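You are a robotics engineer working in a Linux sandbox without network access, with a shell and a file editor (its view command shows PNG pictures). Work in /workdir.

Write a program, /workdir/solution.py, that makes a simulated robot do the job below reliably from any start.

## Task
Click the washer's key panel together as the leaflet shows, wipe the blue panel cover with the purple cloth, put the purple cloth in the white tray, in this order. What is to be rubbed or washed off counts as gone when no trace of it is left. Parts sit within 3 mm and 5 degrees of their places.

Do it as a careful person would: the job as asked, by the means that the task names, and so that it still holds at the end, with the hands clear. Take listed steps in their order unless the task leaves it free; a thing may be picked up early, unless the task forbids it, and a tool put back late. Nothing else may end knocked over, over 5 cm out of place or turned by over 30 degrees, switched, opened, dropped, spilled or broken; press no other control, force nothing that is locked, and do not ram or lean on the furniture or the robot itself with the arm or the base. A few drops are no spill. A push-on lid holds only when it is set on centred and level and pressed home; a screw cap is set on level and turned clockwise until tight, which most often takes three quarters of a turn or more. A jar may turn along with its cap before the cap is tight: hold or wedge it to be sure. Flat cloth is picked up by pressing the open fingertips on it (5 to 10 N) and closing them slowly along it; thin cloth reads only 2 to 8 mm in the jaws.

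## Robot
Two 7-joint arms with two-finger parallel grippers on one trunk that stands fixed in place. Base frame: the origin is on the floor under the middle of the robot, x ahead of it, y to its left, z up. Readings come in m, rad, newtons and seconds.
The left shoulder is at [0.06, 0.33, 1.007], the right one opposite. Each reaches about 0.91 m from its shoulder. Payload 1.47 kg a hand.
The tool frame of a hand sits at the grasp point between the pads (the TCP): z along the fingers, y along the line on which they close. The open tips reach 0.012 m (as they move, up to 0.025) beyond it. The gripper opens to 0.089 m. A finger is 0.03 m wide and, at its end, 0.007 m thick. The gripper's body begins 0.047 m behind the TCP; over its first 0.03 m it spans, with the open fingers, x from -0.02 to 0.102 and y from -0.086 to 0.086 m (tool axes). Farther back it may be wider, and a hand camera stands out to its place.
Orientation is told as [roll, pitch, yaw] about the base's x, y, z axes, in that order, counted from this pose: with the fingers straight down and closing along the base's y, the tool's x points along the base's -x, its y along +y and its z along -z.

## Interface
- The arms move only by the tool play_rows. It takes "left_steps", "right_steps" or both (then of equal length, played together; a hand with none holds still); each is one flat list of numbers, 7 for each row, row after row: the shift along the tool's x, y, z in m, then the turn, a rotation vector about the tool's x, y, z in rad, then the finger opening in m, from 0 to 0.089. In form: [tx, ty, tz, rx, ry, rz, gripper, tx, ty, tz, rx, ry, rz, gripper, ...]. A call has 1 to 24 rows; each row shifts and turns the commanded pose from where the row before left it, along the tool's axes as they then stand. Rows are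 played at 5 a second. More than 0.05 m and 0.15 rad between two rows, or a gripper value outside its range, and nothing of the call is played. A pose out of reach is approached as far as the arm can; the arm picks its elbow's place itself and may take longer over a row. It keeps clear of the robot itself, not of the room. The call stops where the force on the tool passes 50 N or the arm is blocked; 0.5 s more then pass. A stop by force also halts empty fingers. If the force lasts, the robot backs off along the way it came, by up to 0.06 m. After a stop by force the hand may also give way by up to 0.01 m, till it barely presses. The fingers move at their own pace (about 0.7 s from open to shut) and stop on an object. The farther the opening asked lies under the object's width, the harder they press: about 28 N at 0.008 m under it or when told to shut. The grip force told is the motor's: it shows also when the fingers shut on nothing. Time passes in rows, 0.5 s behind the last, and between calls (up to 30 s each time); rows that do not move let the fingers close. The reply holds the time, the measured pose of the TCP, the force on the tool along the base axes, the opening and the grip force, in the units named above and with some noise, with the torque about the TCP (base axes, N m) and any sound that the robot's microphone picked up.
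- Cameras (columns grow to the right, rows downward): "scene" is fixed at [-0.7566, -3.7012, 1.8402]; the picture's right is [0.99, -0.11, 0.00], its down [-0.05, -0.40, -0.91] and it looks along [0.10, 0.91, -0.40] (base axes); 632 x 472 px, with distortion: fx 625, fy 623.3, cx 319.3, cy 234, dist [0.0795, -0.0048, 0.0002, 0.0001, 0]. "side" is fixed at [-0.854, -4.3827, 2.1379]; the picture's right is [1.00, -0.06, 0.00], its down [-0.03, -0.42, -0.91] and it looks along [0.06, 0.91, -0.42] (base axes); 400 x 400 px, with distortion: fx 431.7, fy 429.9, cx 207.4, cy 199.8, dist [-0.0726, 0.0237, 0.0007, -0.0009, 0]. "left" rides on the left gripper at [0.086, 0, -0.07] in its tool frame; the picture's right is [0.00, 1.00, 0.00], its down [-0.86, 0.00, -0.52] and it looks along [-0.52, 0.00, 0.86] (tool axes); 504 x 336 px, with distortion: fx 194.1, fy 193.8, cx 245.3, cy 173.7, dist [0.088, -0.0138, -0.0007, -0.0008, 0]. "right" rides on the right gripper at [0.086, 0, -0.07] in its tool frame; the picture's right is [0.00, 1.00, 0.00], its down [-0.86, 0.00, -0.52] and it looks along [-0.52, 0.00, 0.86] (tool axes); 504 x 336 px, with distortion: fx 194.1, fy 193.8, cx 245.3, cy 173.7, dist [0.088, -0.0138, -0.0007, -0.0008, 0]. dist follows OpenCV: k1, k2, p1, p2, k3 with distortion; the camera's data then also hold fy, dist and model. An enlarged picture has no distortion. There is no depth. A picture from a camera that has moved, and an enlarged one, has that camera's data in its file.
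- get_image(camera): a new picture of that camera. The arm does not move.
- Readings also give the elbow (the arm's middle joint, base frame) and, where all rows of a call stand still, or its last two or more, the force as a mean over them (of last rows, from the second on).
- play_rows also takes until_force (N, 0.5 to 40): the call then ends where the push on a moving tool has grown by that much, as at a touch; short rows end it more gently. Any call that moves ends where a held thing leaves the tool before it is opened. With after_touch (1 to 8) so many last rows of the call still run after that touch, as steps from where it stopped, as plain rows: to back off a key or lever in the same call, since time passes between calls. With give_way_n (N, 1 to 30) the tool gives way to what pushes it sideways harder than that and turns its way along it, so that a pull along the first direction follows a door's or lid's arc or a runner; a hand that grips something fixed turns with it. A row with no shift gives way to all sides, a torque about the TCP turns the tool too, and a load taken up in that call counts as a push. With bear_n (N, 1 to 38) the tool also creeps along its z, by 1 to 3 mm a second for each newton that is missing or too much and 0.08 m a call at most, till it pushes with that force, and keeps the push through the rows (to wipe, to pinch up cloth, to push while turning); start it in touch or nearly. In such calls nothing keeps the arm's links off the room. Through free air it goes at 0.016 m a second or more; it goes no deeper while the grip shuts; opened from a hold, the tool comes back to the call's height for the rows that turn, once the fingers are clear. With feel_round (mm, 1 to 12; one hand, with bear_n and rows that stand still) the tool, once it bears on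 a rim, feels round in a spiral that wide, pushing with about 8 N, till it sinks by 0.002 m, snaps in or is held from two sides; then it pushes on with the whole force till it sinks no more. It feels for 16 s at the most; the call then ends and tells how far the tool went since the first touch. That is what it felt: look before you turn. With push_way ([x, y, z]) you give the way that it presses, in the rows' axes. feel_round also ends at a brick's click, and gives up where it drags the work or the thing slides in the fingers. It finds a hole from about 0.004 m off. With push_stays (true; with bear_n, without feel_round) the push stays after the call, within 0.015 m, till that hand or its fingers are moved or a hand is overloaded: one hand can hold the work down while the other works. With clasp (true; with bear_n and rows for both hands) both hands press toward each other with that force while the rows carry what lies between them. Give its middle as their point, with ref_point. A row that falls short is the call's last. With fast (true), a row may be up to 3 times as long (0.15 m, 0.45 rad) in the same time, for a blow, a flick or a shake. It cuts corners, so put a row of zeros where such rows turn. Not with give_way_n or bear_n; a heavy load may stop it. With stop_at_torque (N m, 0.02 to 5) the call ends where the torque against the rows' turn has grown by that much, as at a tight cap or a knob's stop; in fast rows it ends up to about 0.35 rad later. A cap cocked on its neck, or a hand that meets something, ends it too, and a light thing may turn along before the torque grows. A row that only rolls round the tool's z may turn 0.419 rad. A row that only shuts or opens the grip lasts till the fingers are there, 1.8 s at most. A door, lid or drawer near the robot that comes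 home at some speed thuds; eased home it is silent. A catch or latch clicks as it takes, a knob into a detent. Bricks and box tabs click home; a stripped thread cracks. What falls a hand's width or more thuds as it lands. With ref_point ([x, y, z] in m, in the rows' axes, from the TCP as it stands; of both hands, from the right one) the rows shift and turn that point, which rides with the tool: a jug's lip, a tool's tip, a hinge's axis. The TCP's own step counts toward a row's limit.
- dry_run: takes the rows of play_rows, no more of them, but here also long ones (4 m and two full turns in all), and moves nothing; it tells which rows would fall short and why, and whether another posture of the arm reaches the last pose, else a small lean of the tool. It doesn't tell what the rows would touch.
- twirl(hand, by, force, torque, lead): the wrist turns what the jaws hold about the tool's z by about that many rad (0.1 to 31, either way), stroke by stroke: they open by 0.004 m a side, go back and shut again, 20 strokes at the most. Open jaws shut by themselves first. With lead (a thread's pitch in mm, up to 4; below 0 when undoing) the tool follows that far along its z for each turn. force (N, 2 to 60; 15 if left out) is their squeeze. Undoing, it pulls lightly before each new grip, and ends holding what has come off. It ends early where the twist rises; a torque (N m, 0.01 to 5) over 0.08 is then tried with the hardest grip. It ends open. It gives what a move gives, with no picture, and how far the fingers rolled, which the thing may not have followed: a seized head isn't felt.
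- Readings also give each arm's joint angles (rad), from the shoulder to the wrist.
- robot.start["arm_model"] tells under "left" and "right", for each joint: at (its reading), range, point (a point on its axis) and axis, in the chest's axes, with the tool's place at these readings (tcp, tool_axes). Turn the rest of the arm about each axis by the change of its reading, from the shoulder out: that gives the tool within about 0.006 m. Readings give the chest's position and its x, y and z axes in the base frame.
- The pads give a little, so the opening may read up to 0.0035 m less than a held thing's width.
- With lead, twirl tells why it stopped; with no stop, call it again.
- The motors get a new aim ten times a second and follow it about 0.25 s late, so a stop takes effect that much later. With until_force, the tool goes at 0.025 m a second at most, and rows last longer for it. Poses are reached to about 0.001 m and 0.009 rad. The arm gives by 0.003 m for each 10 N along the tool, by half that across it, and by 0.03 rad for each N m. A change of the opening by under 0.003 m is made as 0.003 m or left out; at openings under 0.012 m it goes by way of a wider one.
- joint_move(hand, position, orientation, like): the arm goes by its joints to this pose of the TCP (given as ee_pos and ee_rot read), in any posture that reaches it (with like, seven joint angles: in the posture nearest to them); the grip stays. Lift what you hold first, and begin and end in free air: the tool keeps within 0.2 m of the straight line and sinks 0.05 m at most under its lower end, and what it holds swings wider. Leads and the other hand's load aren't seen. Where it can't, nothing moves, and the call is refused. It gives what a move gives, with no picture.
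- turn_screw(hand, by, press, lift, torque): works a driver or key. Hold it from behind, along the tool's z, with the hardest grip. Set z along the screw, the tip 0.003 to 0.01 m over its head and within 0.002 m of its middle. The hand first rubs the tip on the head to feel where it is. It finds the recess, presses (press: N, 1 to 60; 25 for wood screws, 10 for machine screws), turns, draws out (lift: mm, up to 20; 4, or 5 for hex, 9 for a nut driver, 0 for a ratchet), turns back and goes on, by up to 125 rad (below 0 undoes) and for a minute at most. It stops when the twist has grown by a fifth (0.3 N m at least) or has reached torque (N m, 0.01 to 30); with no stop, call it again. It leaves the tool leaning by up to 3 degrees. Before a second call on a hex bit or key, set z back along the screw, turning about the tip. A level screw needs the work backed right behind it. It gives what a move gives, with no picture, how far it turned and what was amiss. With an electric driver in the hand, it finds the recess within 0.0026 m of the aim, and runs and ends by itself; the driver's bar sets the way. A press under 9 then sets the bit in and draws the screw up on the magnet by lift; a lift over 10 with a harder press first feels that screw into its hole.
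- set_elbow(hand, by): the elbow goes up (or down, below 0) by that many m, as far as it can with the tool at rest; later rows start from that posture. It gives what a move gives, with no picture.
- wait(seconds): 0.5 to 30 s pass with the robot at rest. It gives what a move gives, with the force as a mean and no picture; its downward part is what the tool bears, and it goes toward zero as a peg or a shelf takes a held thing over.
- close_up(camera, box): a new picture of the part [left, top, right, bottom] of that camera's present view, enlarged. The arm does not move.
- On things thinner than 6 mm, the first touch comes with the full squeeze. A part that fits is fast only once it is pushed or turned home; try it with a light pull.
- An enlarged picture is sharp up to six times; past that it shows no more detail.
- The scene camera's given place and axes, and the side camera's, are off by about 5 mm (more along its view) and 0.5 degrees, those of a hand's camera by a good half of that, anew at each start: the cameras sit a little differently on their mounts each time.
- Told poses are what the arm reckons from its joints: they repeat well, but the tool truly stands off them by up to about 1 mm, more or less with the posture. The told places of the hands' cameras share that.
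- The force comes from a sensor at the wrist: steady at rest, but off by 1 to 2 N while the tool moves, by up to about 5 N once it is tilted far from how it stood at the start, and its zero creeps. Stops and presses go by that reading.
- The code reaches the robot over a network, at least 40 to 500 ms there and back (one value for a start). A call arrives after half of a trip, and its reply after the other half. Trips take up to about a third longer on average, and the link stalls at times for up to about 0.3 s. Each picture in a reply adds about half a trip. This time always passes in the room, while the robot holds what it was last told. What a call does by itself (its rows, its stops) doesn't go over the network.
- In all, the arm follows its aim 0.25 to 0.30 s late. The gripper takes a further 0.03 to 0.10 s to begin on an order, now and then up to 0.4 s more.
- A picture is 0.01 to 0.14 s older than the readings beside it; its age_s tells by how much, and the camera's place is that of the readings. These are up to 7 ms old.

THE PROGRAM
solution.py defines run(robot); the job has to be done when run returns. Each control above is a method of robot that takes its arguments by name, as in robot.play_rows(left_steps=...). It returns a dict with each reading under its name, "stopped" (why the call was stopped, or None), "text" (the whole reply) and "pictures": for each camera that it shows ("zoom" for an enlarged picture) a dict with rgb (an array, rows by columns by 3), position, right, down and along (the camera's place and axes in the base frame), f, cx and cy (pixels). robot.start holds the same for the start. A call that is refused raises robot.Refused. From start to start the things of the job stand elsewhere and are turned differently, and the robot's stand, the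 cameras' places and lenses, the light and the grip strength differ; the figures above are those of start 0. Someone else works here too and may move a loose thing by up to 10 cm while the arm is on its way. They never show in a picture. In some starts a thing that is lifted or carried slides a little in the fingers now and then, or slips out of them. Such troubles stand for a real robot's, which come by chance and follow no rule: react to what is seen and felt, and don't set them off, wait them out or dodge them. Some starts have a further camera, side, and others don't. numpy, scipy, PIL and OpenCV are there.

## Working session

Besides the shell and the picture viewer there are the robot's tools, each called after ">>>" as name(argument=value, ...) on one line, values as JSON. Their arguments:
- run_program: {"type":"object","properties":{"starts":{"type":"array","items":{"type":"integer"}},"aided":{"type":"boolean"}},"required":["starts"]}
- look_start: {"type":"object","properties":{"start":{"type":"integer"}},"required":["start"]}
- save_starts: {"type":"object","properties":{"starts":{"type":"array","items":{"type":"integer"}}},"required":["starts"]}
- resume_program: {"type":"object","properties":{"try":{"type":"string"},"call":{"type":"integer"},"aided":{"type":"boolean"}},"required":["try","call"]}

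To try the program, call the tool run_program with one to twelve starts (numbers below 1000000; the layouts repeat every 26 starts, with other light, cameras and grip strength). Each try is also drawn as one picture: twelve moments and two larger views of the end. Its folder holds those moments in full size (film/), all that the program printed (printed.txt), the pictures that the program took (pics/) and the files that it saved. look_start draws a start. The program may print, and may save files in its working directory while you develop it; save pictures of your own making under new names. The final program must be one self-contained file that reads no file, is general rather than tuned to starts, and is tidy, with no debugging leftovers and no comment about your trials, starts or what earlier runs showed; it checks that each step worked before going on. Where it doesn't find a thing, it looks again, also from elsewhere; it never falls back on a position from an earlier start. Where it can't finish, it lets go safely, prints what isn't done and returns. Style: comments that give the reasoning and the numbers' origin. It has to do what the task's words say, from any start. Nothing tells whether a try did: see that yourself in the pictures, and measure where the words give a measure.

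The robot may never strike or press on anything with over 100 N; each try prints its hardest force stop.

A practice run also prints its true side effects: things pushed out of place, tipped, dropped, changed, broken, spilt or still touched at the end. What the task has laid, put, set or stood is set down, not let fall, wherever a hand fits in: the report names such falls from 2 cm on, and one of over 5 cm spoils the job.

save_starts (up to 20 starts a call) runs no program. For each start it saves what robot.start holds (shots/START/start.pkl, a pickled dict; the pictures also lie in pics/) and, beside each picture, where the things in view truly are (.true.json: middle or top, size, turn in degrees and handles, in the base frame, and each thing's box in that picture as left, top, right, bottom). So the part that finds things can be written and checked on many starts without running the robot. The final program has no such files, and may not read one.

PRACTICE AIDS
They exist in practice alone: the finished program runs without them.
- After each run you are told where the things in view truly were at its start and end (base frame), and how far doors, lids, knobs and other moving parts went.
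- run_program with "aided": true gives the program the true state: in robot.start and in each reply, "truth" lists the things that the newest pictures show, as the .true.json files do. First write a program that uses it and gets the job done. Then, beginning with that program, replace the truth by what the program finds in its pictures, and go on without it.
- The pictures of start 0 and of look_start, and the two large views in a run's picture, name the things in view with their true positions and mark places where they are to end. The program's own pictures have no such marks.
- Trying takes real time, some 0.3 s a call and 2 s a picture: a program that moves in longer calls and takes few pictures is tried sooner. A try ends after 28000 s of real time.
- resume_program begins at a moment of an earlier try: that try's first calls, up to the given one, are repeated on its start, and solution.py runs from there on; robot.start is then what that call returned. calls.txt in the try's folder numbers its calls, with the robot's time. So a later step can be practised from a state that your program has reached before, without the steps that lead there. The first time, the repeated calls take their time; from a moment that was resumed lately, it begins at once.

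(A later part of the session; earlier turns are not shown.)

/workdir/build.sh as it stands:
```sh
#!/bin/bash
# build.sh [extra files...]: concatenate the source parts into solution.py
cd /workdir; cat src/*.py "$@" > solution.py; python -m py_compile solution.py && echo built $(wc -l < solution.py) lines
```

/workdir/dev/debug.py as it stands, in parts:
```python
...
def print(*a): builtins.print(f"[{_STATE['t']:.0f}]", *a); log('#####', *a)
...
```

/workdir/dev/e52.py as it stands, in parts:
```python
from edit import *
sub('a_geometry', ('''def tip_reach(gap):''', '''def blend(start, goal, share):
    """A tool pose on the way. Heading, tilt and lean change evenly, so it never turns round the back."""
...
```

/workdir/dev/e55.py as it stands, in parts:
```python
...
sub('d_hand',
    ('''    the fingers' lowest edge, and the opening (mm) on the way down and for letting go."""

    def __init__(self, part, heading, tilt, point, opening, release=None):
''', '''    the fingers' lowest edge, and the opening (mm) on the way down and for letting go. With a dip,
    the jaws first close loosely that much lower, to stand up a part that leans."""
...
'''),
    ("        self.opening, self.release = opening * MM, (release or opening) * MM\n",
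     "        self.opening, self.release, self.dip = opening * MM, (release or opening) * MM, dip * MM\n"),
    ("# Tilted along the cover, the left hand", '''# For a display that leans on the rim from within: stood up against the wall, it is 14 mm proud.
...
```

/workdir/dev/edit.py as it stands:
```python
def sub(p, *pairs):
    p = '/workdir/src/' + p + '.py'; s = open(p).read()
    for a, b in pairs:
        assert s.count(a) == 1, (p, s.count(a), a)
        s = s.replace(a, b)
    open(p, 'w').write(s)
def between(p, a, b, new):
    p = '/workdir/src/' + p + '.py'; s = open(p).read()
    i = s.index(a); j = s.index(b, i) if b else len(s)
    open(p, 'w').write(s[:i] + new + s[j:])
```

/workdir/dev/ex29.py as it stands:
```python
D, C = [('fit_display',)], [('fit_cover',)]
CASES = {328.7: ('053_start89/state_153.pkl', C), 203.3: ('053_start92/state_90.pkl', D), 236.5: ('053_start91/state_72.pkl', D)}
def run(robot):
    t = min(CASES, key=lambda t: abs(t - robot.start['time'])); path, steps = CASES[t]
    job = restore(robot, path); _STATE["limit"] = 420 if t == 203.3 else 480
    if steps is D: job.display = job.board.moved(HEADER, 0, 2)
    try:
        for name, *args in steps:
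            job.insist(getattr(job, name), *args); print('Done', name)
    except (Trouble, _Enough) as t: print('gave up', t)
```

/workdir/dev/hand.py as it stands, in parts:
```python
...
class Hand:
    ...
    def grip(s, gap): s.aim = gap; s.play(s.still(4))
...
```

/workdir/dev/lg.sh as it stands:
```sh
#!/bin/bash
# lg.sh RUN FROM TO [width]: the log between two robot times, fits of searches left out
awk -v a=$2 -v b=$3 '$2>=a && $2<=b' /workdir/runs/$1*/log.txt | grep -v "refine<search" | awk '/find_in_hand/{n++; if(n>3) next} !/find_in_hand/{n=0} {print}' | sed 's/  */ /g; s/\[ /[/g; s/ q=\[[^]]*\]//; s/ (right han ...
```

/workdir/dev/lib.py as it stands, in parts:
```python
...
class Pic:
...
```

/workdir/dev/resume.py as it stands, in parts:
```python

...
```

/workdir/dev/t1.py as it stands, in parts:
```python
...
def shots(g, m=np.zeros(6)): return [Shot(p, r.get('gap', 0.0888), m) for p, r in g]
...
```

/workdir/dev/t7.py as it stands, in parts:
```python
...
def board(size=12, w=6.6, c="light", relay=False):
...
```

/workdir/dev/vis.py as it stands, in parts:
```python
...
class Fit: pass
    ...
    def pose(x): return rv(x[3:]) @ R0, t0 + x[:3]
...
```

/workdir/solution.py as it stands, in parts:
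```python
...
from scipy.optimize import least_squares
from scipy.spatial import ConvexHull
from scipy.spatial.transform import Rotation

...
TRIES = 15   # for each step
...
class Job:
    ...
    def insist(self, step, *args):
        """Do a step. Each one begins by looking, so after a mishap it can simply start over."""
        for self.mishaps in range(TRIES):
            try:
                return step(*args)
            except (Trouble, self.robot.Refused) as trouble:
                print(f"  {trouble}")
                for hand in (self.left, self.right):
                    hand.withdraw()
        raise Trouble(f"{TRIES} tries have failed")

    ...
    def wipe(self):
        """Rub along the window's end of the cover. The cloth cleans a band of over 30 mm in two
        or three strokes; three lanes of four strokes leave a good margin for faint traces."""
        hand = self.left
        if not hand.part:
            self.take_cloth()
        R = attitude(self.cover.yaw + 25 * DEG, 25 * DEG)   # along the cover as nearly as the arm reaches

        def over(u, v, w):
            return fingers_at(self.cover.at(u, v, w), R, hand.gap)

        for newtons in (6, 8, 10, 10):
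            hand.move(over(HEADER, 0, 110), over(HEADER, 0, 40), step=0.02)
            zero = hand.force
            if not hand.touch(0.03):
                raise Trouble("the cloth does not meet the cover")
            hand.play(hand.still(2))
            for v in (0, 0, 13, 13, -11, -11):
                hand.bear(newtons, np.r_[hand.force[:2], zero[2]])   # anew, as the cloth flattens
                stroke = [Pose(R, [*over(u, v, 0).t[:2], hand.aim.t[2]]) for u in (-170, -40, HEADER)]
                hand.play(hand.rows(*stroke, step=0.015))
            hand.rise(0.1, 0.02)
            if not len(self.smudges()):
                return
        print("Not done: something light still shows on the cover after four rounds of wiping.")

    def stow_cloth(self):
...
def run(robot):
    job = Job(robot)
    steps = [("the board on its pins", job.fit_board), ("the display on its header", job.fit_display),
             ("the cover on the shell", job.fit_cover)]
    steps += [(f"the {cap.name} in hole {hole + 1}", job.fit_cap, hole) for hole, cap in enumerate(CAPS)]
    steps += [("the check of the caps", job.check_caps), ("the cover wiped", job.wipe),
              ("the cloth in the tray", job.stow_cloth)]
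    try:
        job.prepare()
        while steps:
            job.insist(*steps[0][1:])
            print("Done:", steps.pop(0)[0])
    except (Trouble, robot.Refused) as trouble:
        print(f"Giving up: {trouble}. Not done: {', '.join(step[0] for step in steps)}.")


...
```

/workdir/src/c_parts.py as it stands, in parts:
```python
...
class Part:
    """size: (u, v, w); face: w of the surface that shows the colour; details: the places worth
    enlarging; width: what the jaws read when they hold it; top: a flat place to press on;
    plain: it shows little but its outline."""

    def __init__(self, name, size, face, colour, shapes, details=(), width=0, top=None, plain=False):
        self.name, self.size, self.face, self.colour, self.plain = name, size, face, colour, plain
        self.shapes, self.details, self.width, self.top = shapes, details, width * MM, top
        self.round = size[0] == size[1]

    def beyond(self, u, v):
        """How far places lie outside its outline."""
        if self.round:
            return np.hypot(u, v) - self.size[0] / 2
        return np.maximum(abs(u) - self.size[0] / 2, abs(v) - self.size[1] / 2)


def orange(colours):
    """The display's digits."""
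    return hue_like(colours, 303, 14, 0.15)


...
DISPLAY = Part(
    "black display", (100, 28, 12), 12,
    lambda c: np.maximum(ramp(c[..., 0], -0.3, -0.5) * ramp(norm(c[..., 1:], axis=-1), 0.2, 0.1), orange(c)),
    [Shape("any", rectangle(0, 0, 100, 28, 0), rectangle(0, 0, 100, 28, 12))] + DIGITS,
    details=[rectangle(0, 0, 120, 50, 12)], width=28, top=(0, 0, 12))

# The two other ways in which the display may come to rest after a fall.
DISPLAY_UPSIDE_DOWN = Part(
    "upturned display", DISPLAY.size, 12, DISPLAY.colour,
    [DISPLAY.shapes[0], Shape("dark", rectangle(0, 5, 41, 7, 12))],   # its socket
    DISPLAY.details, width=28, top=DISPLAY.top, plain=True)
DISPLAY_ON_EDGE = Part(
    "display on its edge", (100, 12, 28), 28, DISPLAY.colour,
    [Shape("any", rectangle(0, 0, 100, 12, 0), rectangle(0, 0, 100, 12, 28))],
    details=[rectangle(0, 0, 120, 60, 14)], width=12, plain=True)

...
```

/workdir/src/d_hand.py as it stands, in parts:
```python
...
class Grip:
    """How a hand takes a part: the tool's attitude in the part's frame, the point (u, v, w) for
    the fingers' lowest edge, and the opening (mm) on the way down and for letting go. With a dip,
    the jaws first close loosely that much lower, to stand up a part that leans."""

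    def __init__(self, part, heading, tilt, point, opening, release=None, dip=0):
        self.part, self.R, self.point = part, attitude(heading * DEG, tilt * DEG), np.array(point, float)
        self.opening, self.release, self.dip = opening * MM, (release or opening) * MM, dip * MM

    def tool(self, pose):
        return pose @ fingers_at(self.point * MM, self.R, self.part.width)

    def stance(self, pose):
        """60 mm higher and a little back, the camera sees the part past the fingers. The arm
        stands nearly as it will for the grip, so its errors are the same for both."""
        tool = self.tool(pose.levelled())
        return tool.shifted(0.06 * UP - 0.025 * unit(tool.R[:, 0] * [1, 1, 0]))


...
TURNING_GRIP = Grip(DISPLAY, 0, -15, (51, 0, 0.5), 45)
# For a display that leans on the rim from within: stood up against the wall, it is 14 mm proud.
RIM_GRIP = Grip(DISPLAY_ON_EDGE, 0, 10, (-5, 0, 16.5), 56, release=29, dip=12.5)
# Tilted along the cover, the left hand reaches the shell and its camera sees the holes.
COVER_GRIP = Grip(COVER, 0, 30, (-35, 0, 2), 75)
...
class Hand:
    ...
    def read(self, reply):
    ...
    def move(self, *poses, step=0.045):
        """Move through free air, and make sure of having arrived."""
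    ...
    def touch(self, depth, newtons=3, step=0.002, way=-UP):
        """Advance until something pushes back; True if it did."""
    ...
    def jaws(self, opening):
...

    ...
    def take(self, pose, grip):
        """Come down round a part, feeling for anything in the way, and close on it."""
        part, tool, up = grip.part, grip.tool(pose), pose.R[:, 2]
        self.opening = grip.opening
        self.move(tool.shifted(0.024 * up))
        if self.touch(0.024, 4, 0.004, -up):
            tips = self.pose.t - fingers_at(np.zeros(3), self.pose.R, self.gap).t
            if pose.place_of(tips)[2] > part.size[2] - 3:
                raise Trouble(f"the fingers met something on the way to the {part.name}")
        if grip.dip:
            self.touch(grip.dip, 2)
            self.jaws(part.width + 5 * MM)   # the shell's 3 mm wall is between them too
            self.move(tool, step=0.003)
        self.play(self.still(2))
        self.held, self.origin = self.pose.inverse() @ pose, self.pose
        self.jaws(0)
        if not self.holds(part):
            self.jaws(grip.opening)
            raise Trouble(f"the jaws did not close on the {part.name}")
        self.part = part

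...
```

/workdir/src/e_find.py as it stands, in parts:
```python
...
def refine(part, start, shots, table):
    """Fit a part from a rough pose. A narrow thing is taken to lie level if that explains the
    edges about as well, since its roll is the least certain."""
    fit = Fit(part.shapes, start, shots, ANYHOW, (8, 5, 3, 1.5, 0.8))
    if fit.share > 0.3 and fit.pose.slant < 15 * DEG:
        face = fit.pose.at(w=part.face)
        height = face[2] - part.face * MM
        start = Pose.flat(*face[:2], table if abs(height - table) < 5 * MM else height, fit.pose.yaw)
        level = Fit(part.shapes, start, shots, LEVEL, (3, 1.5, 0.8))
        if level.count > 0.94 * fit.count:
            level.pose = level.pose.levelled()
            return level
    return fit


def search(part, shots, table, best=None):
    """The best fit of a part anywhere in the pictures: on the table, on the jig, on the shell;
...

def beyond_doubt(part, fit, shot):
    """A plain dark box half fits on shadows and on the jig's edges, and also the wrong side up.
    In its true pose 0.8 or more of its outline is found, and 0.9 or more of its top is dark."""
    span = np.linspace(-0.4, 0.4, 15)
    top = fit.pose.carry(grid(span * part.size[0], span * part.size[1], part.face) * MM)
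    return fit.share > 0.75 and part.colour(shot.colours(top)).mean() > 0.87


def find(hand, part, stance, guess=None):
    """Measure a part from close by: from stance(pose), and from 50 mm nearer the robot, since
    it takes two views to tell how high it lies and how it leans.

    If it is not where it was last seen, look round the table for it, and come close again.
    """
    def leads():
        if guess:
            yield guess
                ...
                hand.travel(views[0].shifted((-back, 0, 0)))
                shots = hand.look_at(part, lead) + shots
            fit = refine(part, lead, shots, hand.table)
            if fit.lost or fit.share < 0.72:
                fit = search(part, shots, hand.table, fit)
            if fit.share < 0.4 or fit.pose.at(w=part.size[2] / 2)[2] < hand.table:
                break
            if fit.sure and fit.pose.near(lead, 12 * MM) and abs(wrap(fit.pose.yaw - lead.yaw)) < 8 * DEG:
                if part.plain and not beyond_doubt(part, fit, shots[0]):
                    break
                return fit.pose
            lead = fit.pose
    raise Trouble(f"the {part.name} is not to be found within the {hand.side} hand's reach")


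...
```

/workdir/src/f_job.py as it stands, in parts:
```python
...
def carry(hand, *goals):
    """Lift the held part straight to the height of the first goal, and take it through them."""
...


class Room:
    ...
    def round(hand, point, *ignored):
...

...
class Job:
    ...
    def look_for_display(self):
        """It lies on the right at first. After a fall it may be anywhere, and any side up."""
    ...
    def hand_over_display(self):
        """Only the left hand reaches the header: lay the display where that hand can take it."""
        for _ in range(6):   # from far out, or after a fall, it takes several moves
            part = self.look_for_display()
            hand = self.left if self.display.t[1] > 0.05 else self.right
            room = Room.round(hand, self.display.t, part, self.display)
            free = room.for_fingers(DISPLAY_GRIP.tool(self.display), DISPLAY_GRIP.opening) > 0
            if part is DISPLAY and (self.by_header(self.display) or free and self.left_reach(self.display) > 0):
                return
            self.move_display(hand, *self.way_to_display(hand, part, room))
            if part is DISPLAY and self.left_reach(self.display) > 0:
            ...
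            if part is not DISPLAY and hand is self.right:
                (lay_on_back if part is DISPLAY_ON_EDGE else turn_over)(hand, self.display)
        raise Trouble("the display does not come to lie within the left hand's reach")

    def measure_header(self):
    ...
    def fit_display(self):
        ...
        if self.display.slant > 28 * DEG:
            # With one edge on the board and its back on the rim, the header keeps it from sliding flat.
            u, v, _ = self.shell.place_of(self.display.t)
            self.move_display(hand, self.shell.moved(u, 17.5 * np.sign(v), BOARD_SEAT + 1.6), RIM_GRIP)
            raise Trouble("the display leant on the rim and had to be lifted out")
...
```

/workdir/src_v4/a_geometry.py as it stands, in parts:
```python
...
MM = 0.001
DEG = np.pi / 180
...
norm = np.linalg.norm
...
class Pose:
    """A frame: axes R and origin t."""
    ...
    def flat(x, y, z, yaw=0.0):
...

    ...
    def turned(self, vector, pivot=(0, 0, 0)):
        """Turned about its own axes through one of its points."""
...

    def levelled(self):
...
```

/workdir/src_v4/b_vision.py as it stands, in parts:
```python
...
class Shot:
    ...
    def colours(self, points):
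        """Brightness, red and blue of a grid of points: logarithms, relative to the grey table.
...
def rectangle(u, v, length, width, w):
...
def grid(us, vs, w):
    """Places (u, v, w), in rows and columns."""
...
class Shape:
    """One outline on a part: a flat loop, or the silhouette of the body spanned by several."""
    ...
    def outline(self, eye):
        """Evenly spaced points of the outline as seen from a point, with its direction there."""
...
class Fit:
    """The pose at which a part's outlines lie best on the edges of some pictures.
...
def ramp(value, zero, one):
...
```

View /workdir/pics/a.png

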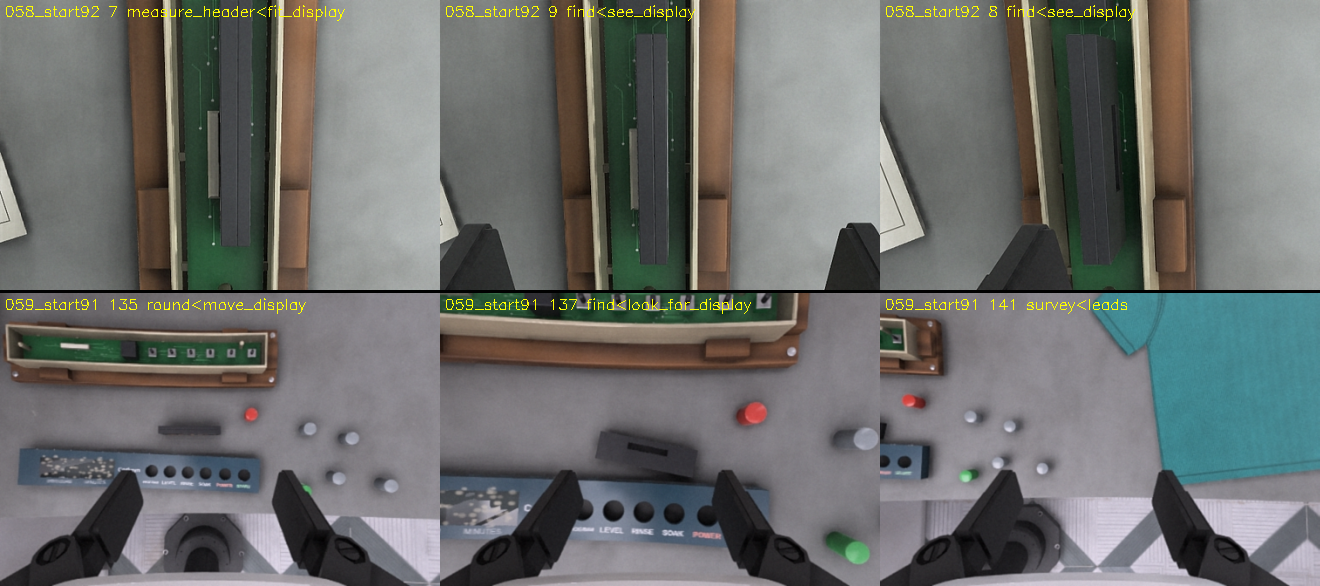

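```bash
cd /workdir && cat > dev/e56.py <<'E'
from edit import *
sub('d_hand',
    (''' for letting go. With a dip,
    the jaws first close loosely that much lower, to stand up a part that leans."""

    def __init__(self, part, heading, tilt, point, opening, release=None, dip=0):
''', ''' for letting go."""

    def __init__(self, part, heading, tilt, point, opening, release=None):
'''),
    ("        self.opening, self.release, self.dip = opening * MM, (release or opening) * MM, dip * MM\n",
     "        self.opening, self.release = opening * MM, (release or opening) * MM\n"),
    ('''# For a display that leans on the rim from within: stood up against the wall, it is 14 mm proud.
RIM_GRIP = Grip(DISPLAY_ON_EDGE, 0, 10, (-5, 0, 16.5), 56, release=29, dip=12.5)
''', '''# A display that leans on the rim from within is held by two opposite edges, low over the board.
RIM_GRIP = Grip(DISPLAY, 0, 10, (-5, 0, 3.5), 45)
'''),
    ('''        if grip.dip:
            self.touch(grip.dip, 2)
            self.jaws(part.width + 5 * MM)   # the shell's 3 mm wall is between them too
            self.move(tool, step=0.003)
''', ''))
sub('f_job',
    ('''            # With one edge on the board and its back on the rim, the header keeps it from sliding flat.
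''', '''            # With one edge on the board and its back on the rim, the header keeps it from sliding
            # flat. Jaws that close 13.5 mm off the shell's middle stay clear of the wall.
'''),
    ("17.5 * np.sign(v)", "13.5 * np.sign(v)"),
    ('''        for _ in range(6):   # from far out, or after a fall, it takes several moves
            part = self.look_for_display()
''', '''        part = DISPLAY
        for _ in range(6):   # from far out, or after a fall, it takes several moves
            if part is DISPLAY:   # else the left hand has just set it down, still the wrong way up
                part = self.look_for_display()
'''),
    ('''turn_over)(hand, self.display)
''', '''turn_over)(hand, self.display)
                part = DISPLAY
'''))
E
cd dev && python e56.py && cd .. && ./build.sh dev/debug.py dev/resume.py dev/ex29.py && dev/lg.sh 058_start92 596 724 200 | grep "PIC\|refine<find" | sed 's/ moved.*share/ share/' | cut -c1-110 | awk '/PIC/{printf "%s:%s:%s ", $4,$5,substr($6,1,4); next} {print ""; print}'
```

```text
built 1960 lines
67:right:surv 68:right:find 69:right:find 
 201 607.4 fit other refine<find [721.1 37.6 751.2] [25. -1.6 89.8] share 0.83 lost 0 n 232
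70:right:surv 71:right:find 72:right:find 
 209 615.0 fit other refine<find [742.5 139.7 774.4] [29. 14.6 87.1] share 0.58 lost 0 n 163
73:right:find 74:right:find 
 215 620.6 fit other refine<find [758. 149.2 722.8] [6.6 0.7 89.6] share 0.69 lost 0 n 192

 215 620.6 fit other refine<find [761.3 149.3 714.3] [0.9 0.2 89.6] share 0.47 lost 0 n 132
75:right:surv 76:right:find 77:right:find 
 223 630.2 fit other refine<find [814.1 39.3 738.9] [-5.7 -0.2 89.9] share 0.67 lost 0 n 187

 223 630.2 fit other refine<find [811.7 39.3 748.7] [-0.4 -0. 89.9] share 0.62 lost 0 n 155
78:right:find 79:right:find 
 229 635.2 fit other refine<find [813.9 39.5 740.1] [-4.5 -0.3 89.9] share 0.69 lost 0 n 192

 229 635.2 fit other refine<find [812.2 39.6 747. ] [-0.5 -0.1 89.9] share 0.60 lost 0 n 151
80:right:surv 81:right:find 82:right:find 
 237 646.0 fit other refine<find [740.2 -141.2 751.1] [26.1 -5.5 -0.1] share 0.63 lost 0 n 177
83:right:surv 84:right:find 85:right:find 
 245 654.5 fit other refine<find [709.6 43.9 799.6] [6.8 -1.2 -90.5] share 0.72 lost 0 n 203

 245 654.5 fit other refine<find [706.6 44.7 799.5] [0.2 0.3 -90. ] share 0.68 lost 0 n 189
86:right:find 87:right:find 
 251 658.8 fit other refine<find [707.3 42.1 804.8] [7.3 -1.8 -90.7] share 0.76 lost 0 n 214

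 251 658.8 fit other refine<find [706.1 42.7 797.7] [-0. -0.2 -90.3] share 0.70 lost 0 n 176
88:left:surv 89:left:find 90:left:find 
 260 668.8 fit other refine<find [730.6 54.8 748.3] [-4.4 -0.2 -90.1] share 0.59 lost 0 n 165

 260 668.8 fit other refine<find [732.7 54.8 747.8] [-0. -0.1 -90.1] share 0.58 lost 0 n 145
91:left:surv 92:left:find 93:left:find 
 268 677.3 fit other refine<find [761.3 133.1 759.7] [-10.1 16.1 86.9] share 0.60 lost 0 n 167
94:left:find 95:left:find 
 274 682.1 fit other refine<find [756.2 145.6 744.3] [5.2 -0.3 -90.2] share 0.70 lost 0 n 197

 274 682.1 fit other refine<find [754.8 145.8 743.9] [1.9 -0.2 -90.3] share 0.68 lost 0 n 189
96:left:surv 97:left:find 98:left:find 
 282 690.7 fit other refine<find [731.2 63.5 747.4] [3.4 0.2 89.9] share 0.54 lost 0 n 152

 282 690.7 fit other refine<find [732.9 63.2 747. ] [0. 0.1 89.9] share 0.57 lost 0 n 143
99:left:find 100:left:find 
 288 695.8 fit other refine<find [762.8 148.6 726.9] [4.6 0.1 89.7] share 0.65 lost 0 n 165

 288 695.8 fit other refine<find [766. 149. 728.] [-1.8 0. 89.7] share 0.57 lost 0 n 159
101:left:find 102:left:find 
 294 700.7 fit other refine<find [757.3 145.4 745.1] [-7. 0.3 89.7] share 0.61 lost 0 n 170

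 294 700.7 fit other refine<find [754.9 145.4 744.7] [-1.9 0.2 89.7] share 0.64 lost 0 n 179
103:left:surv 104:left:find 105:left:find 
 302 709.2 fit other refine<find [895.3 274.5 735.9] [8.5 4.2 -1.5] share 0.21 lost 1 n 60
106:left:surv 107:left:find 108:left:find 
 310 718.5 fit other refine<find [721.5 32. 752.6] [24.7 0.3 89.8] share 0.57 lost 0 n 160
109:left:find 110:left:find 
 316 723.0 fit other refine<find [721.5 33.3 750.7] [24.7 0.2 89.9] share 0.79 lost 0 n 220
```

```bash
cd /workdir && cat > dev/t42.py <<'E'
exec(open('/workdir/dev/lib.py').read())
import re
from multiprocessing import Pool
refine0 = refine
def dark(part, fit, shot):
    span = np.linspace(-0.4, 0.4, 15)
    top = fit.pose.carry(grid(span * part.size[0], span * part.size[1], part.face) * MM)
    return part.colour(shot.colours(top)).mean()
MODE = 0
def refine(part, start, shots, table):
    if MODE >= 2:
        fit = Fit(part.shapes, start.levelled(), shots, (10, 10, 10, 0.2, 0.2, 4), (8, 5, 3, 1.5, 0.8))
    else: fit = refine0(part, start, shots, table)
    if MODE >= 1 and min(dark(part, fit, s) for s in shots) < 0.8: fit.share = fit.count = 0
    return fit
S0 = list(DISPLAY_ON_EDGE.shapes)
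def work(j):
    global MODE
    run, ns, true = j; P = [Pic(run, n) for n in ns]; shots = sum((p.shots for p in P), []); out = f'{run[-2:]} {str(ns):10s}'
    for MODE, extra in ((0, 0), (1, 0), (1, 1), (2, 0), (2, 1)):
        DISPLAY_ON_EDGE.shapes = S0 + [Shape("any", rectangle(0, 0, 100, 12, 28))] * extra
        f = search(DISPLAY_ON_EDGE, shots, P[0].table)
        if not f or not f.share: out += ' |' + ' ' * 22; continue
        d = f.pose.t * 1000 - true
        out += f' | {norm(d[:2]):4.0f} {d[2]:4.0f} {f.pose.slant/DEG:3.0f} s{f.share:.2f} {"ok" if norm(d) < 6 and f.share > 0.7 else "l " if norm(d[:2]) < 20 and f.share > .4 else "XX" if f.share > .7 and len(ns) > 1 else "  "}'
    return out
A, B = (755, 142, 762), (690, 111, 740)
jobs = [('058_start92', (n,), A) for n in (67, 70, 75, 83, 88, 91, 96, 106)] + [('058_start92', p, A) for p in ((74, 73), (95, 94), (102, 101), (9, 8), (69, 68), (87, 86))]
jobs += [('053_start91', (n,), B) for n in (46, 49, 50, 51, 52, 53, 54)] + [('053_start91', p, B) for p in ((70, 69), (61, 60))]
jobs += [('059_start91', (133, 132), (640, -17, 740)), ('051_start71', (63, 62), (688, -177, 740)), ('053_start96', (47, 46), (675, -206, 740)), ('048_start70', (35, 34), (0, 0, 0))]
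with Pool(2) as p:
    for o in p.map(work, jobs): print(o)
E
python dev/t42.py
```

```text
92 (67,)      |  109   -7  16 s0.76    |  410  -36   8 s0.63    |  400  -15  22 s0.61    |   84  -29   0 s0.61    |   44  -39   0 s0.83   
92 (70,)      |    8    2  22 s0.81 l  |    8    2  22 s0.81 l  |   20   26  14 s0.81 l  |    6  -10   0 s0.70 l  |    0    3   0 s0.84 ok
92 (75,)      |  116   -8   9 s0.72    |   46  -10   0 s0.57    |   48  -10   3 s0.73    |   44  -13   0 s0.56    |   44  -12   0 s0.63   
92 (83,)      |  108   15  17 s0.83    |   70   20  22 s0.90    |   86   55   0 s0.88    |  116   37   0 s0.57    |   98   56   0 s0.87   
92 (88,)      |   88  -17   5 s0.71    |  136  -22   0 s0.65    |  148  -44  24 s0.69    |  139  -26   0 s0.61    |  133  -20   0 s0.59   
92 (91,)      |    8  -19   5 s0.79 l  |    8  -19   5 s0.79 l  |    2    1   0 s0.84 ok |    1    1   0 s0.85 ok |    2    1   0 s0.84 ok
92 (96,)      |   79  -19   5 s0.72    |   13   15   0 s0.61 l  |    5   -8   4 s0.44 l  |   41  -34   0 s0.84    |   42  -35   0 s0.79   
92 (106,)     |  118    6  22 s0.79    |   39   -7  26 s0.89    |   53   37   7 s0.85    |   86   61   0 s0.84    |  140   15   0 s0.76   
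92 (74, 73)   |    4  -32  16 s0.58 l  |    3  -23   5 s0.62 l  |    7  -22   0 s0.68 l  |    5  -21   1 s0.57 l  |    7  -23   2 s0.67 l 
92 (95, 94)   |    4  -18   0 s0.68 l  |    4  -18   0 s0.68 l  |    4  -18   0 s0.70 l  |    4  -18   2 s0.67 l  |    4  -18   2 s0.69 l 
92 (102, 101) |    3  -17   0 s0.64 l  |    3  -17   0 s0.64 l  |    3  -17   0 s0.68 l  |    3  -17   2 s0.63 l  |    3  -17   2 s0.68 l 
92 (9, 8)     |    8  -42  19 s0.72 l  |  130  -23   7 s0.72 XX |   12  -28   6 s0.58 l  |    2  -20   0 s0.60 l  |    7  -19   1 s0.58 l 
92 (69, 68)   |   12  -30   0 s0.57 l  |   12  -30   0 s0.57 l  |   11  -27   0 s0.56 l  |    1    1   0 s0.79 ok |    1    1   0 s0.77 ok
92 (87, 86)   |    9  -33   9 s0.78 l  |    9  -33   9 s0.78 l  |  183  -77  23 s0.75 XX |  160  -52   0 s0.68    |  161  -53   0 s0.63   
91 (46,)      |  219   -7   8 s0.63    |  219   -7   8 s0.63    |  234    4  27 s0.63    |    1    2   0 s0.92 ok |    8   15   0 s0.66 l 
91 (49,)      |  107   40  19 s0.80    |   67   41  29 s0.90    |   41   83   0 s0.84    |   41   81   0 s0.78    |   76   82   0 s0.86   
91 (50,)      |    2   -1   0 s0.84 ok |    2   -1   0 s0.84 ok |  194  -12  25 s0.71    |    2   -2   0 s0.81 ok |  191   -3   0 s0.58   
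91 (51,)      |    3   -2   0 s0.77 ok |    3   -2   0 s0.77 ok |    5   10   5 s0.76 l  |    4   -2   0 s0.79 ok |    3   -2   0 s0.83 ok
91 (52,)      |  127    4   8 s0.76    |    6   -7   6 s0.61 l  |   17    4  11 s0.65 l  |    2   -2   0 s0.80 ok |   11    4   0 s0.41 l 
91 (53,)      |  226   -3  29 s0.61    |  226   -3  29 s0.61    |  221  -14  24 s0.64    |  195    0   0 s0.51    |  184   30   0 s0.56   
91 (54,)      |   42   31  21 s0.78    |   49   23  28 s0.89    |   37   62   7 s0.80    |    2   84   0 s0.79 l  |   36   45   0 s0.69   
91 (70, 69)   |    2   -1   0 s0.86 ok |    2   -1   0 s0.86 ok |    2   -1   0 s0.81 ok |    2   -1   0 s0.86 ok |    2   -1   0 s0.81 ok
91 (61, 60)   |    0    1   0 s0.93 ok |    0    1   0 s0.93 ok |    0    1   0 s0.84 ok |    0    1   0 s0.93 ok |    0    1   1 s0.84 ok
91 (133, 132) |   81   10  19 s0.77 XX |   81   10  19 s0.77 XX |   94   44   0 s0.75 XX |   65   53   0 s0.65    |   69   53   0 s0.59   
71 (63, 62)   |    0    2   0 s0.89 ok |                       |                       |                       |                      
96 (47, 46)   |    0    2   0 s0.84 ok |    0    2   0 s0.84 ok |    0    2   0 s0.74 ok |    0    2   0 s0.85 ok |    0    2   0 s0.74 ok
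70 (35, 34)   |  721  751  21 s0.85 XX |  721  751  21 s0.85 XX |  716  766   0 s0.90 XX |  707  785   0 s0.84 XX |  707  785   0 s0.70   
```

```bash
cd /workdir && cat > dev/t43.py <<'E'
exec(open('/workdir/dev/lib.py').read())
def top(part, fit):
    span = np.linspace(-0.4, 0.4, 15)
    return fit.pose.carry(grid(span * part.size[0], span * part.size[1], part.face) * MM)
def ends(part, fit):
    return fit.pose.carry(grid([-58, -56, -54, 54, 56, 58], np.linspace(-0.4, 0.4, 5) * part.size[1], part.face) * MM)
E_, U = DISPLAY_ON_EDGE, DISPLAY_UPSIDE_DOWN
for run, ns, part, p, tag in [('051_start71', (63, 62), E_, (688, -177, 742, 0, 94), 'true'), ('053_start96', (47, 46), E_, (675, -206, 742, 0, 110), 'true'), ('053_start96', (65, 64), E_, (675, -206, 742, 0, 110), 'true'),
        ('053_start91', (70, 69), E_, (690, 109, 740, 0, 90), 'true'), ('053_start91', (61, 60), E_, (690, 111, 740, 0, 90), 'true'), ('059_start91', (133, 132), E_, (640, -18, 742, 0, 90), 'true'),
        ('058_start92', (69, 68), E_, (755, 142, 762, 0, 90), 'true'), ('058_start92', (95, 94), E_, (755, 142, 762, 0, 90), 'true'), ('058_start92', (9, 8), E_, (755, 142, 762, 0, 90), 'true'),
        ('056_start91', (81, 80), E_, (720.7, -28, 752.3, -25.5, -90), 'false'), ('058_start92', (69, 68), E_, (721.1, 37.6, 751.2, 25, 90), 'false'), ('058_start92', (87, 86), E_, (707.3, 42.1, 804.8, 7, -90.7), 'false'),
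        ('058_start92', (110, 109), E_, (721.5, 33.3, 750.7, 24.7, 90), 'false'), ('048_start70', (35, 34), E_, (720.5, 8.8, 750.5, 21, 90), 'false'),
        ('053_start91', (70, 69), U, (697.3, 108.9, 753.8, 0, 90.8), 'false'), ('053_start93', (74, 73), U, (679, 137.6, 741, 0, 81.6), 'true'), ('053_start90', (64, 63), U, (688.7, 108.5, 741, 0, 90.7), 'true'), ('042_start70', (115, 114), U, (700.7, 13.4, 741, 0, 90), 'true')]:
    P = [Pic(run, n) for n in ns]; shots = sum((q.shots for q in P), [])
    f = refine(part, Pose.flat(*np.array(p[:3]) * MM, p[4] * DEG).turned([p[3] * DEG, 0, 0]), shots, P[0].table)
    print(run, ns, tag, f'z {f.pose.t[2]*1000:.0f} sl {f.pose.slant/DEG:.0f} s {f.share:.2f}', 'top', np.array([part.colour(s.colours(top(part, f))).mean() for s in shots]), 'light', np.median(shots[0].colours(top(part, f))[..., 0]).round(2),
          'ends', np.array([part.colour(s.colours(ends(part, f))).mean() for s in shots[::2]]))
E
python dev/t43.py
```

```text
051_start71 (63, 62) true z 742 sl 0 s 0.89 top [1.   0.72 1.   0.69] light -0.73 ends [0. 0.]
053_start96 (47, 46) true z 742 sl 0 s 0.84 top [0.95 0.96 1.   0.95] light -0.69 ends [0. 0.]
053_start96 (65, 64) true z 742 sl 0 s 0.87 top [0.94 0.76 1.   0.94] light -0.67 ends [0. 0.]
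053_start91 (70, 69) true z 739 sl 0 s 0.86 top [0.97 0.98 1.   0.98] light -0.56 ends [0. 0.]
053_start91 (61, 60) true z 741 sl 0 s 0.93 top [1. 1. 1. 1.] light -0.73 ends [0.04 0.07]
059_start91 (133, 132) true z 742 sl 0 s 0.76 top [1.   0.63 1.   0.71] light -0.71 ends [0. 0.]
058_start92 (69, 68) true z 763 sl 0 s 0.79 top [1. 1. 1. 1.] light -0.88 ends [0.07 0.1 ]
058_start92 (95, 94) true z 762 sl 0 s 0.88 top [1.   0.91 1.   0.98] light -0.8 ends [0.42 0.5 ]
058_start92 (9, 8) true z 761 sl 0 s 0.89 top [1.   0.83 1.   0.99] light -0.73 ends [0.17 0.17]
056_start91 (81, 80) false z 752 sl 26 s 0.67 top [0.27 0.09 0.79 0.67] light -0.7 ends [0.21 0.66]
058_start92 (69, 68) false z 751 sl 25 s 0.81 top [0.17 0.16 0.82 0.76] light -0.76 ends [0.28 0.8 ]
058_start92 (87, 86) false z 805 sl 7 s 0.79 top [0.02 0.   0.13 0.1 ] light -0.16 ends [0.05 0.19]
058_start92 (110, 109) false z 751 sl 25 s 0.81 top [0.16 0.11 0.81 0.75] light -0.51 ends [0.16 0.77]
048_start70 (35, 34) false z 750 sl 22 s 0.85 top [0.96 1.   1.   1.  ] light -0.04 ends [0.96 1.  ]
053_start91 (70, 69) false z 754 sl 0 s 0.58 top [0.93 0.93 0.9  0.83] light -0.61 ends [0.   0.04]
053_start93 (74, 73) true z 741 sl 0 s 0.98 top [1. 1. 1. 1.] light -0.89 ends [0.16 0.  ]
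053_start90 (64, 63) true z 741 sl 0 s 0.93 top [1. 1. 1. 1.] light -0.87 ends [0.13 0.32]
042_start70 (115, 114) true z 741 sl 0 s 0.94 top [1. 1. 1. 1.] light -0.96 ends [0.4 0.2]
```

```bash
cd /workdir && cat > dev/e57.py <<'E'
from edit import *
sub('c_parts',
    ('''def orange(colours):''', '''def black(colours):
    """The display's body."""
    return ramp(colours[..., 0], -0.3, -0.5) * ramp(norm(colours[..., 1:], axis=-1), 0.2, 0.1)


def orange(colours):'''),
    ('''    "black display", (100, 28, 12), 12,
    lambda c: np.maximum(ramp(c[..., 0], -0.3, -0.5) * ramp(norm(c[..., 1:], axis=-1), 0.2, 0.1), orange(c)),
''', '''    "black display", (100, 28, 12), 12, lambda c: np.maximum(black(c), orange(c)),
'''),
    ('"upturned display", DISPLAY.size, 12, DISPLAY.colour,', '"upturned display", DISPLAY.size, 12, black,'),
    ('(100, 12, 28), 28, DISPLAY.colour,', '(100, 12, 28), 28, black,'))
between('e_find', "def beyond_doubt(part, fit, shot):", "def find(hand, part, stance, guess=None):", "")
sub('e_find',
    ('''                if part.plain and not beyond_doubt(part, fit, shots[0]):
                    break
''', ''),
    ('''def refine(part, start, shots, table):''', '''def beyond_doubt(part, fit, shot):
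    """A plain dark box half fits on shadows and on the jig's edges, and also the wrong side up.
    In its true pose 0.75 or more of its outline is found, and over 0.9 of its top is dark."""
    span = np.linspace(-0.4, 0.4, 15)
    top = fit.pose.carry(grid(span * part.size[0], span * part.size[1], part.face) * MM)
    return fit.share > 0.72 and part.colour(shot.colours(top)).mean() > 0.87


def refine(part, start, shots, table):'''),
    ('''            level.pose = level.pose.levelled()
            return level
    return fit
''', '''            fit, fit.pose = level, level.pose.levelled()
    if part.plain and not beyond_doubt(part, fit, shots[0]):
        fit.lost = 2
    return fit
'''))
E
cd dev && python e57.py && cd .. && sed -i 's/            fit, fit.pose = level, level.pose.levelled()/            fit = level\n            fit.pose = fit.pose.levelled()/' src/e_find.py && cat > dev/t44.py <<'E'
exec(open('/workdir/dev/lib.py').read())
from multiprocessing import Pool
def work(j):
    run, ns, true = j; P = [Pic(run, n) for n in ns]; shots = sum((p.shots for p in P), []); out = f'{run[-2:]} {str(ns):10s}'
    for part in (DISPLAY_ON_EDGE, DISPLAY_UPSIDE_DOWN):
        f = search(part, shots, P[0].table)
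        if not f: out += ' |' + ' ' * 25; continue
        d = f.pose.t * 1000 - true
        out += f' | {norm(d[:2]):4.0f} {d[2]:4.0f} {f.pose.slant/DEG:3.0f} s{f.share:.2f} {"sure" if f.sure else "    "}'
    return out
A, B = (755, 142, 762), (690, 111, 740)
jobs = [('058_start92', (n,), A) for n in (67, 70, 75, 83, 88, 91, 96, 106)] + [('058_start92', p, A) for p in ((74, 73), (95, 94), (102, 101), (9, 8), (69, 68), (87, 86))]
jobs += [('053_start91', (n,), B) for n in (46, 49, 50, 51, 52, 53, 54)] + [('053_start91', p, B) for p in ((70, 69), (61, 60))]
jobs += [('059_start91', (133, 132), (640, -17, 740)), ('051_start71', (63, 62), (688, -177, 740)), ('053_start96', (47, 46), (675, -206, 740)), ('048_start70', (35, 34), (629, -41, 740)), ('053_start93', (74, 73), (679, 137, 740))]
with Pool(2) as p:
    for o in p.map(work, jobs): print(o)
E
python dev/t44.py
```

```text
92 (67,)      |  301  -21  15 s0.70      |  431    2   0 s0.49     
92 (70,)      |    8    2  22 s0.81 sure |  146  -24   1 s0.67     
92 (75,)      |  164  -12  11 s0.78      |                         
92 (83,)      |    4  -17  12 s0.81 sure |    2   10  11 s0.70     
92 (88,)      |    7    3  16 s0.93 sure |   76    6   7 s0.72     
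92 (91,)      |    8  -19   5 s0.79 sure |   55    9  10 s0.66     
92 (96,)      |   40  -15  19 s0.75 sure |   10    9  11 s0.72     
92 (106,)     |   31  -12  16 s0.74 sure |    4    9  13 s0.67     
92 (74, 73)   |    7  -22  13 s0.72      |  109   24  46 s0.49     
92 (95, 94)   |    2    0   0 s0.87 sure |   10  -12   0 s0.65     
92 (102, 101) |    2    1   0 s0.88 sure |    1    8  17 s0.63     
92 (9, 8)     |  120   -6   4 s0.75 sure |    9   -6  28 s0.63     
92 (69, 68)   |    1    1   0 s0.79 sure |   26   19  15 s0.58     
92 (87, 86)   |    9  -33   9 s0.78 sure |  147  -25  11 s0.67     
91 (46,)      |    1    1   0 s0.91 sure |  195   10   0 s0.70     
91 (49,)      |   22   18   0 s0.74 sure |   30   86  27 s0.78     
91 (50,)      |    2   -1   0 s0.84 sure |    6   28  24 s0.56     
91 (51,)      |    3   -2   0 s0.77 sure |   13   34  34 s0.71     
91 (52,)      |   45   58  50 s0.79 sure |   42    0  46 s0.63     
91 (53,)      |  233   21  31 s0.67      |    9   -6   3 s0.71     
91 (54,)      |    3   -2   0 s0.96 sure |   11   24   8 s0.68     
91 (70, 69)   |    2   -1   0 s0.86 sure |   28   15  11 s0.58     
91 (61, 60)   |    0    1   0 s0.93 sure |   11   22  17 s0.57     
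91 (133, 132) |    2    2   0 s0.76 sure |   10   15  53 s0.51     
71 (63, 62)   |    0    2   0 s0.89 sure |    9   18   5 s0.64     
96 (47, 46)   |    0    2   0 s0.84 sure |    8   17   2 s0.72     
70 (35, 34)   |   20    5  13 s0.69      |    0    2   0 s0.94 sure
93 (74, 73)   |   14    3  75 s0.76 sure |    1    1   0 s0.97 sure
```

```bash
cd /workdir && cat > dev/e58.py <<'E'
from edit import *
sub('c_parts',
    ("    plain: it shows little but its outline.", "    plain: for one that shows little but its outline, the share of that which must be found."),
    ("top=None, plain=False)", "top=None, plain=0)"),
    ("# The two other ways in which the display may come to rest after a fall.\n",
     "# The two other ways in which the display may come to rest after a fall. In their true poses\n# they fit with shares of over 0.9 and over 0.75.\n"),
    ("top=DISPLAY.top, plain=True)", "top=DISPLAY.top, plain=0.83)"), ("width=12, plain=True)", "width=12, plain=0.72)"))
sub('e_find',
    ("    In its true pose 0.75 or more of its outline is found, and over 0.9 of its top is dark.", "    In its true pose more of its outline is found, and over 0.9 of its top is dark."),
    ("fit.share > 0.72 and part.colour", "fit.share > part.plain and part.colour"),
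    ("        fit.lost = 2\n", "        fit.lost = 2   # so it does not count as sure\n"))
E
cd dev && python e58.py && cd .. && ./build.sh dev/debug.py dev/resume.py dev/ex29.py
```

```text
built 1965 lines
```

>>> resume_program(try="runs/053_start92", call=134, aided=true)

```text
start 92: the program ran to its end; ended at 327 s after 87 calls; force stops 0; side effects: none; picture: runs/060_start92/film.png
truly, at the start (base frame, m): green circuit board middle [0.658, 0.096, 0.747], turned -90.0 degrees; black display block middle [0.733, -0.302, 0.746], turned -97.0 degrees; blue panel cover middle [0.576, 0.07, 0.747], turned -85.0 degrees; silver key cap middle [0.605, -0.159, 0.75], turned 157.0 degrees; silver key cap middle [0.67, -0.217, 0.75], turned -154.0 degrees; silver key cap middle [0.661, -0.39, 0.75], turned 177.0 degrees; silver key cap middle [0.638, -0.27, 0.75], turned 169.0 degrees; red key cap middle [0.561, -0.188, 0.75], turned 175.0 degrees; green key cap middle [0.644, -0.338, 0.75], turned -163.0 degrees; purple cloth middle [0.62, 0.382, 0.743], its own corners [[0.53, 0.426, 0.742], [0.531, 0.425, 0.745], [0.71, 0.421, 0.745], [0.709, 0.424, 0.742]], 56% lying open; panel tray top [0.86, 0.385, 0.744], turned -90.0 degrees; beige panel shell middle [0.76, 0.05, 0.764], turned -90.0 degrees
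truly, at the end (base frame, m): green circuit board middle [0.759, 0.048, 0.767], turned -90.0 degrees; black display block middle [0.759, 0.153, 0.769], turned -90.0 degrees; blue panel cover middle [0.576, 0.07, 0.747], turned -85.0 degrees; silver key cap middle [0.605, -0.159, 0.75], turned 157.0 degrees; silver key cap middle [0.661, -0.39, 0.75], turned 177.0 degrees; silver key cap middle [0.638, -0.27, 0.75], turned 169.0 degrees; red key cap middle [0.561, -0.188, 0.75], turned 175.0 degrees; green key cap middle [0.644, -0.338, 0.75], turned -163.0 degrees; purple cloth middle [0.62, 0.382, 0.743], its own corners [[0.53, 0.426, 0.742], [0.531, 0.425, 0.745], [0.71, 0.421, 0.745], [0.709, 0.424, 0.742]], 56% lying open; panel tray top [0.86, 0.385, 0.744], turned -90.0 degrees; beige panel shell middle [0.759, 0.049, 0.764], turned -90.0 degrees; white tray middle [0.86, 0.385, 0.755], turned -90.0 degrees; leaflet middle [1.005, 0.01, 0.873], turned -77.0 degrees
[245]   the display leant on the rim and had to be lifted out
[327] Done fit_display
```

>>> resume_program(try="runs/053_start91", call=145, aided=true)

```text
start 91: the program ran to its end; ended at 1130 s after 350 calls; force stops 0; side effects: none; picture: runs/061_start91/film.png
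truly, at the start (base frame, m): green circuit board middle [0.677, 0.131, 0.747], turned -91.0 degrees; black display block middle [0.719, -0.253, 0.746], turned -82.0 degrees; blue panel cover middle [0.572, 0.057, 0.747], turned -93.0 degrees; silver key cap middle [0.563, -0.257, 0.75], turned -158.0 degrees; silver key cap middle [0.643, -0.213, 0.75], turned -150.0 degrees; silver key cap middle [0.552, -0.333, 0.75], turned 143.0 degrees; silver key cap middle [0.627, -0.277, 0.75], turned -165.0 degrees; red key cap middle [0.667, -0.119, 0.75], turned -159.0 degrees; green key cap middle [0.54, -0.205, 0.75], turned -156.0 degrees; purple cloth middle [0.62, 0.382, 0.743], its own corners [[0.529, 0.426, 0.742], [0.531, 0.425, 0.745], [0.71, 0.421, 0.745], [0.708, 0.424, 0.742]], 56% lying open; panel tray top [0.86, 0.385, 0.744], turned -90.0 degrees
truly, at the end (base frame, m): green circuit board middle [0.76, 0.049, 0.767], turned -90.0 degrees; black display block middle [0.76, 0.154, 0.769], turned -90.0 degrees; blue panel cover middle [0.572, 0.057, 0.747], turned -93.0 degrees; silver key cap middle [0.563, -0.257, 0.75], turned -158.0 degrees; silver key cap middle [0.643, -0.213, 0.75], turned -150.0 degrees; silver key cap middle [0.552, -0.333, 0.75], turned 143.0 degrees; silver key cap middle [0.627, -0.277, 0.75], turned -165.0 degrees; red key cap middle [0.667, -0.119, 0.75], turned -159.0 degrees; green key cap middle [0.54, -0.205, 0.75], turned -156.0 degrees; purple cloth middle [0.62, 0.382, 0.743], its own corners [[0.529, 0.426, 0.742], [0.531, 0.425, 0.745], [0.71, 0.421, 0.745], [0.708, 0.424, 0.742]], 56% lying open; panel tray top [0.86, 0.385, 0.744], turned -90.0 degrees; beige panel shell middle [0.76, 0.05, 0.764], turned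 -90.0 degrees; white tray middle [0.86, 0.385, 0.755], turned -90.0 degrees; leaflet middle [1.008, 0.03, 0.873], turned -97.0 degrees
[296]   the black display is not to be found within the left hand's reach
[346]   the black display is not to be found within the right hand's reach
[405]   the black display is not to be found within the left hand's reach
[614]   the upturned display is not to be found within the right hand's reach
[895]   the upturned display is not to be found within the left hand's reach
[1130] Done fit_display
```

```bash
cd /workdir && cat > dev/e59.py <<'E'
from edit import *
sub('f_job',
    ('''        print("Not done: something light still shows on the cover after four rounds of wiping.")
''', '''        return "something light still shows on it after four rounds"
'''),
    ('''        """Do a step. Each one begins by looking, so after a mishap it can simply start over."""
        for self.mishaps in range(TRIES):
            try:
                return step(*args)
            except (Trouble, self.robot.Refused) as trouble:
''', '''        """Do a step. Each one begins by looking, so after a mishap it can simply start over."""
        for self.mishaps in range(TRIES):
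            try:
                return step(*args)
            except (Trouble, self.robot.Refused, np.linalg.LinAlgError, QhullError) as trouble:
'''),
    ('''            job.insist(*steps[0][1:])
            print("Done:", steps.pop(0)[0])
''', '''            flaw = job.insist(*steps[0][1:])   # one that need not hold up the steps after it
            name = steps.pop(0)[0]
            print(f"Not done: {name}; {flaw}" if flaw else f"Done: {name}")
'''))
sub('a_geometry', ("from scipy.spatial import ConvexHull\n", "from scipy.spatial import ConvexHull, QhullError\n"))
E
cd dev && python e59.py && cd .. && ./build.sh && python dev/names.py; awk 'length > 116 {print FILENAME": "FNR": "length}' src/*.py; python -c "import scipy; print(scipy.__version__)"; grep -n -i "trial\|start [0-9]\|run [0-9]\|earlier\|debug\|todo\|truth\|open(" solution.py
```

```text
built 1868 lines
undefined set()
unused {'run'}
unknown attrs {'CELL'} stored unused set()
long lines []
src/b_vision.py: 263: 117
src/d_hand.py: 201: 119
src/e_find.py: 233: 117
src/f_job.py: 225: 117
src/f_job.py: 267: 118
src/f_job.py: 427: 119
1.16.1
```

```bash
cd /workdir && rm -rf src_v4 && cp -r src src_v4 && ./build.sh dev/debug.py
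```

```text
built 1942 lines
```

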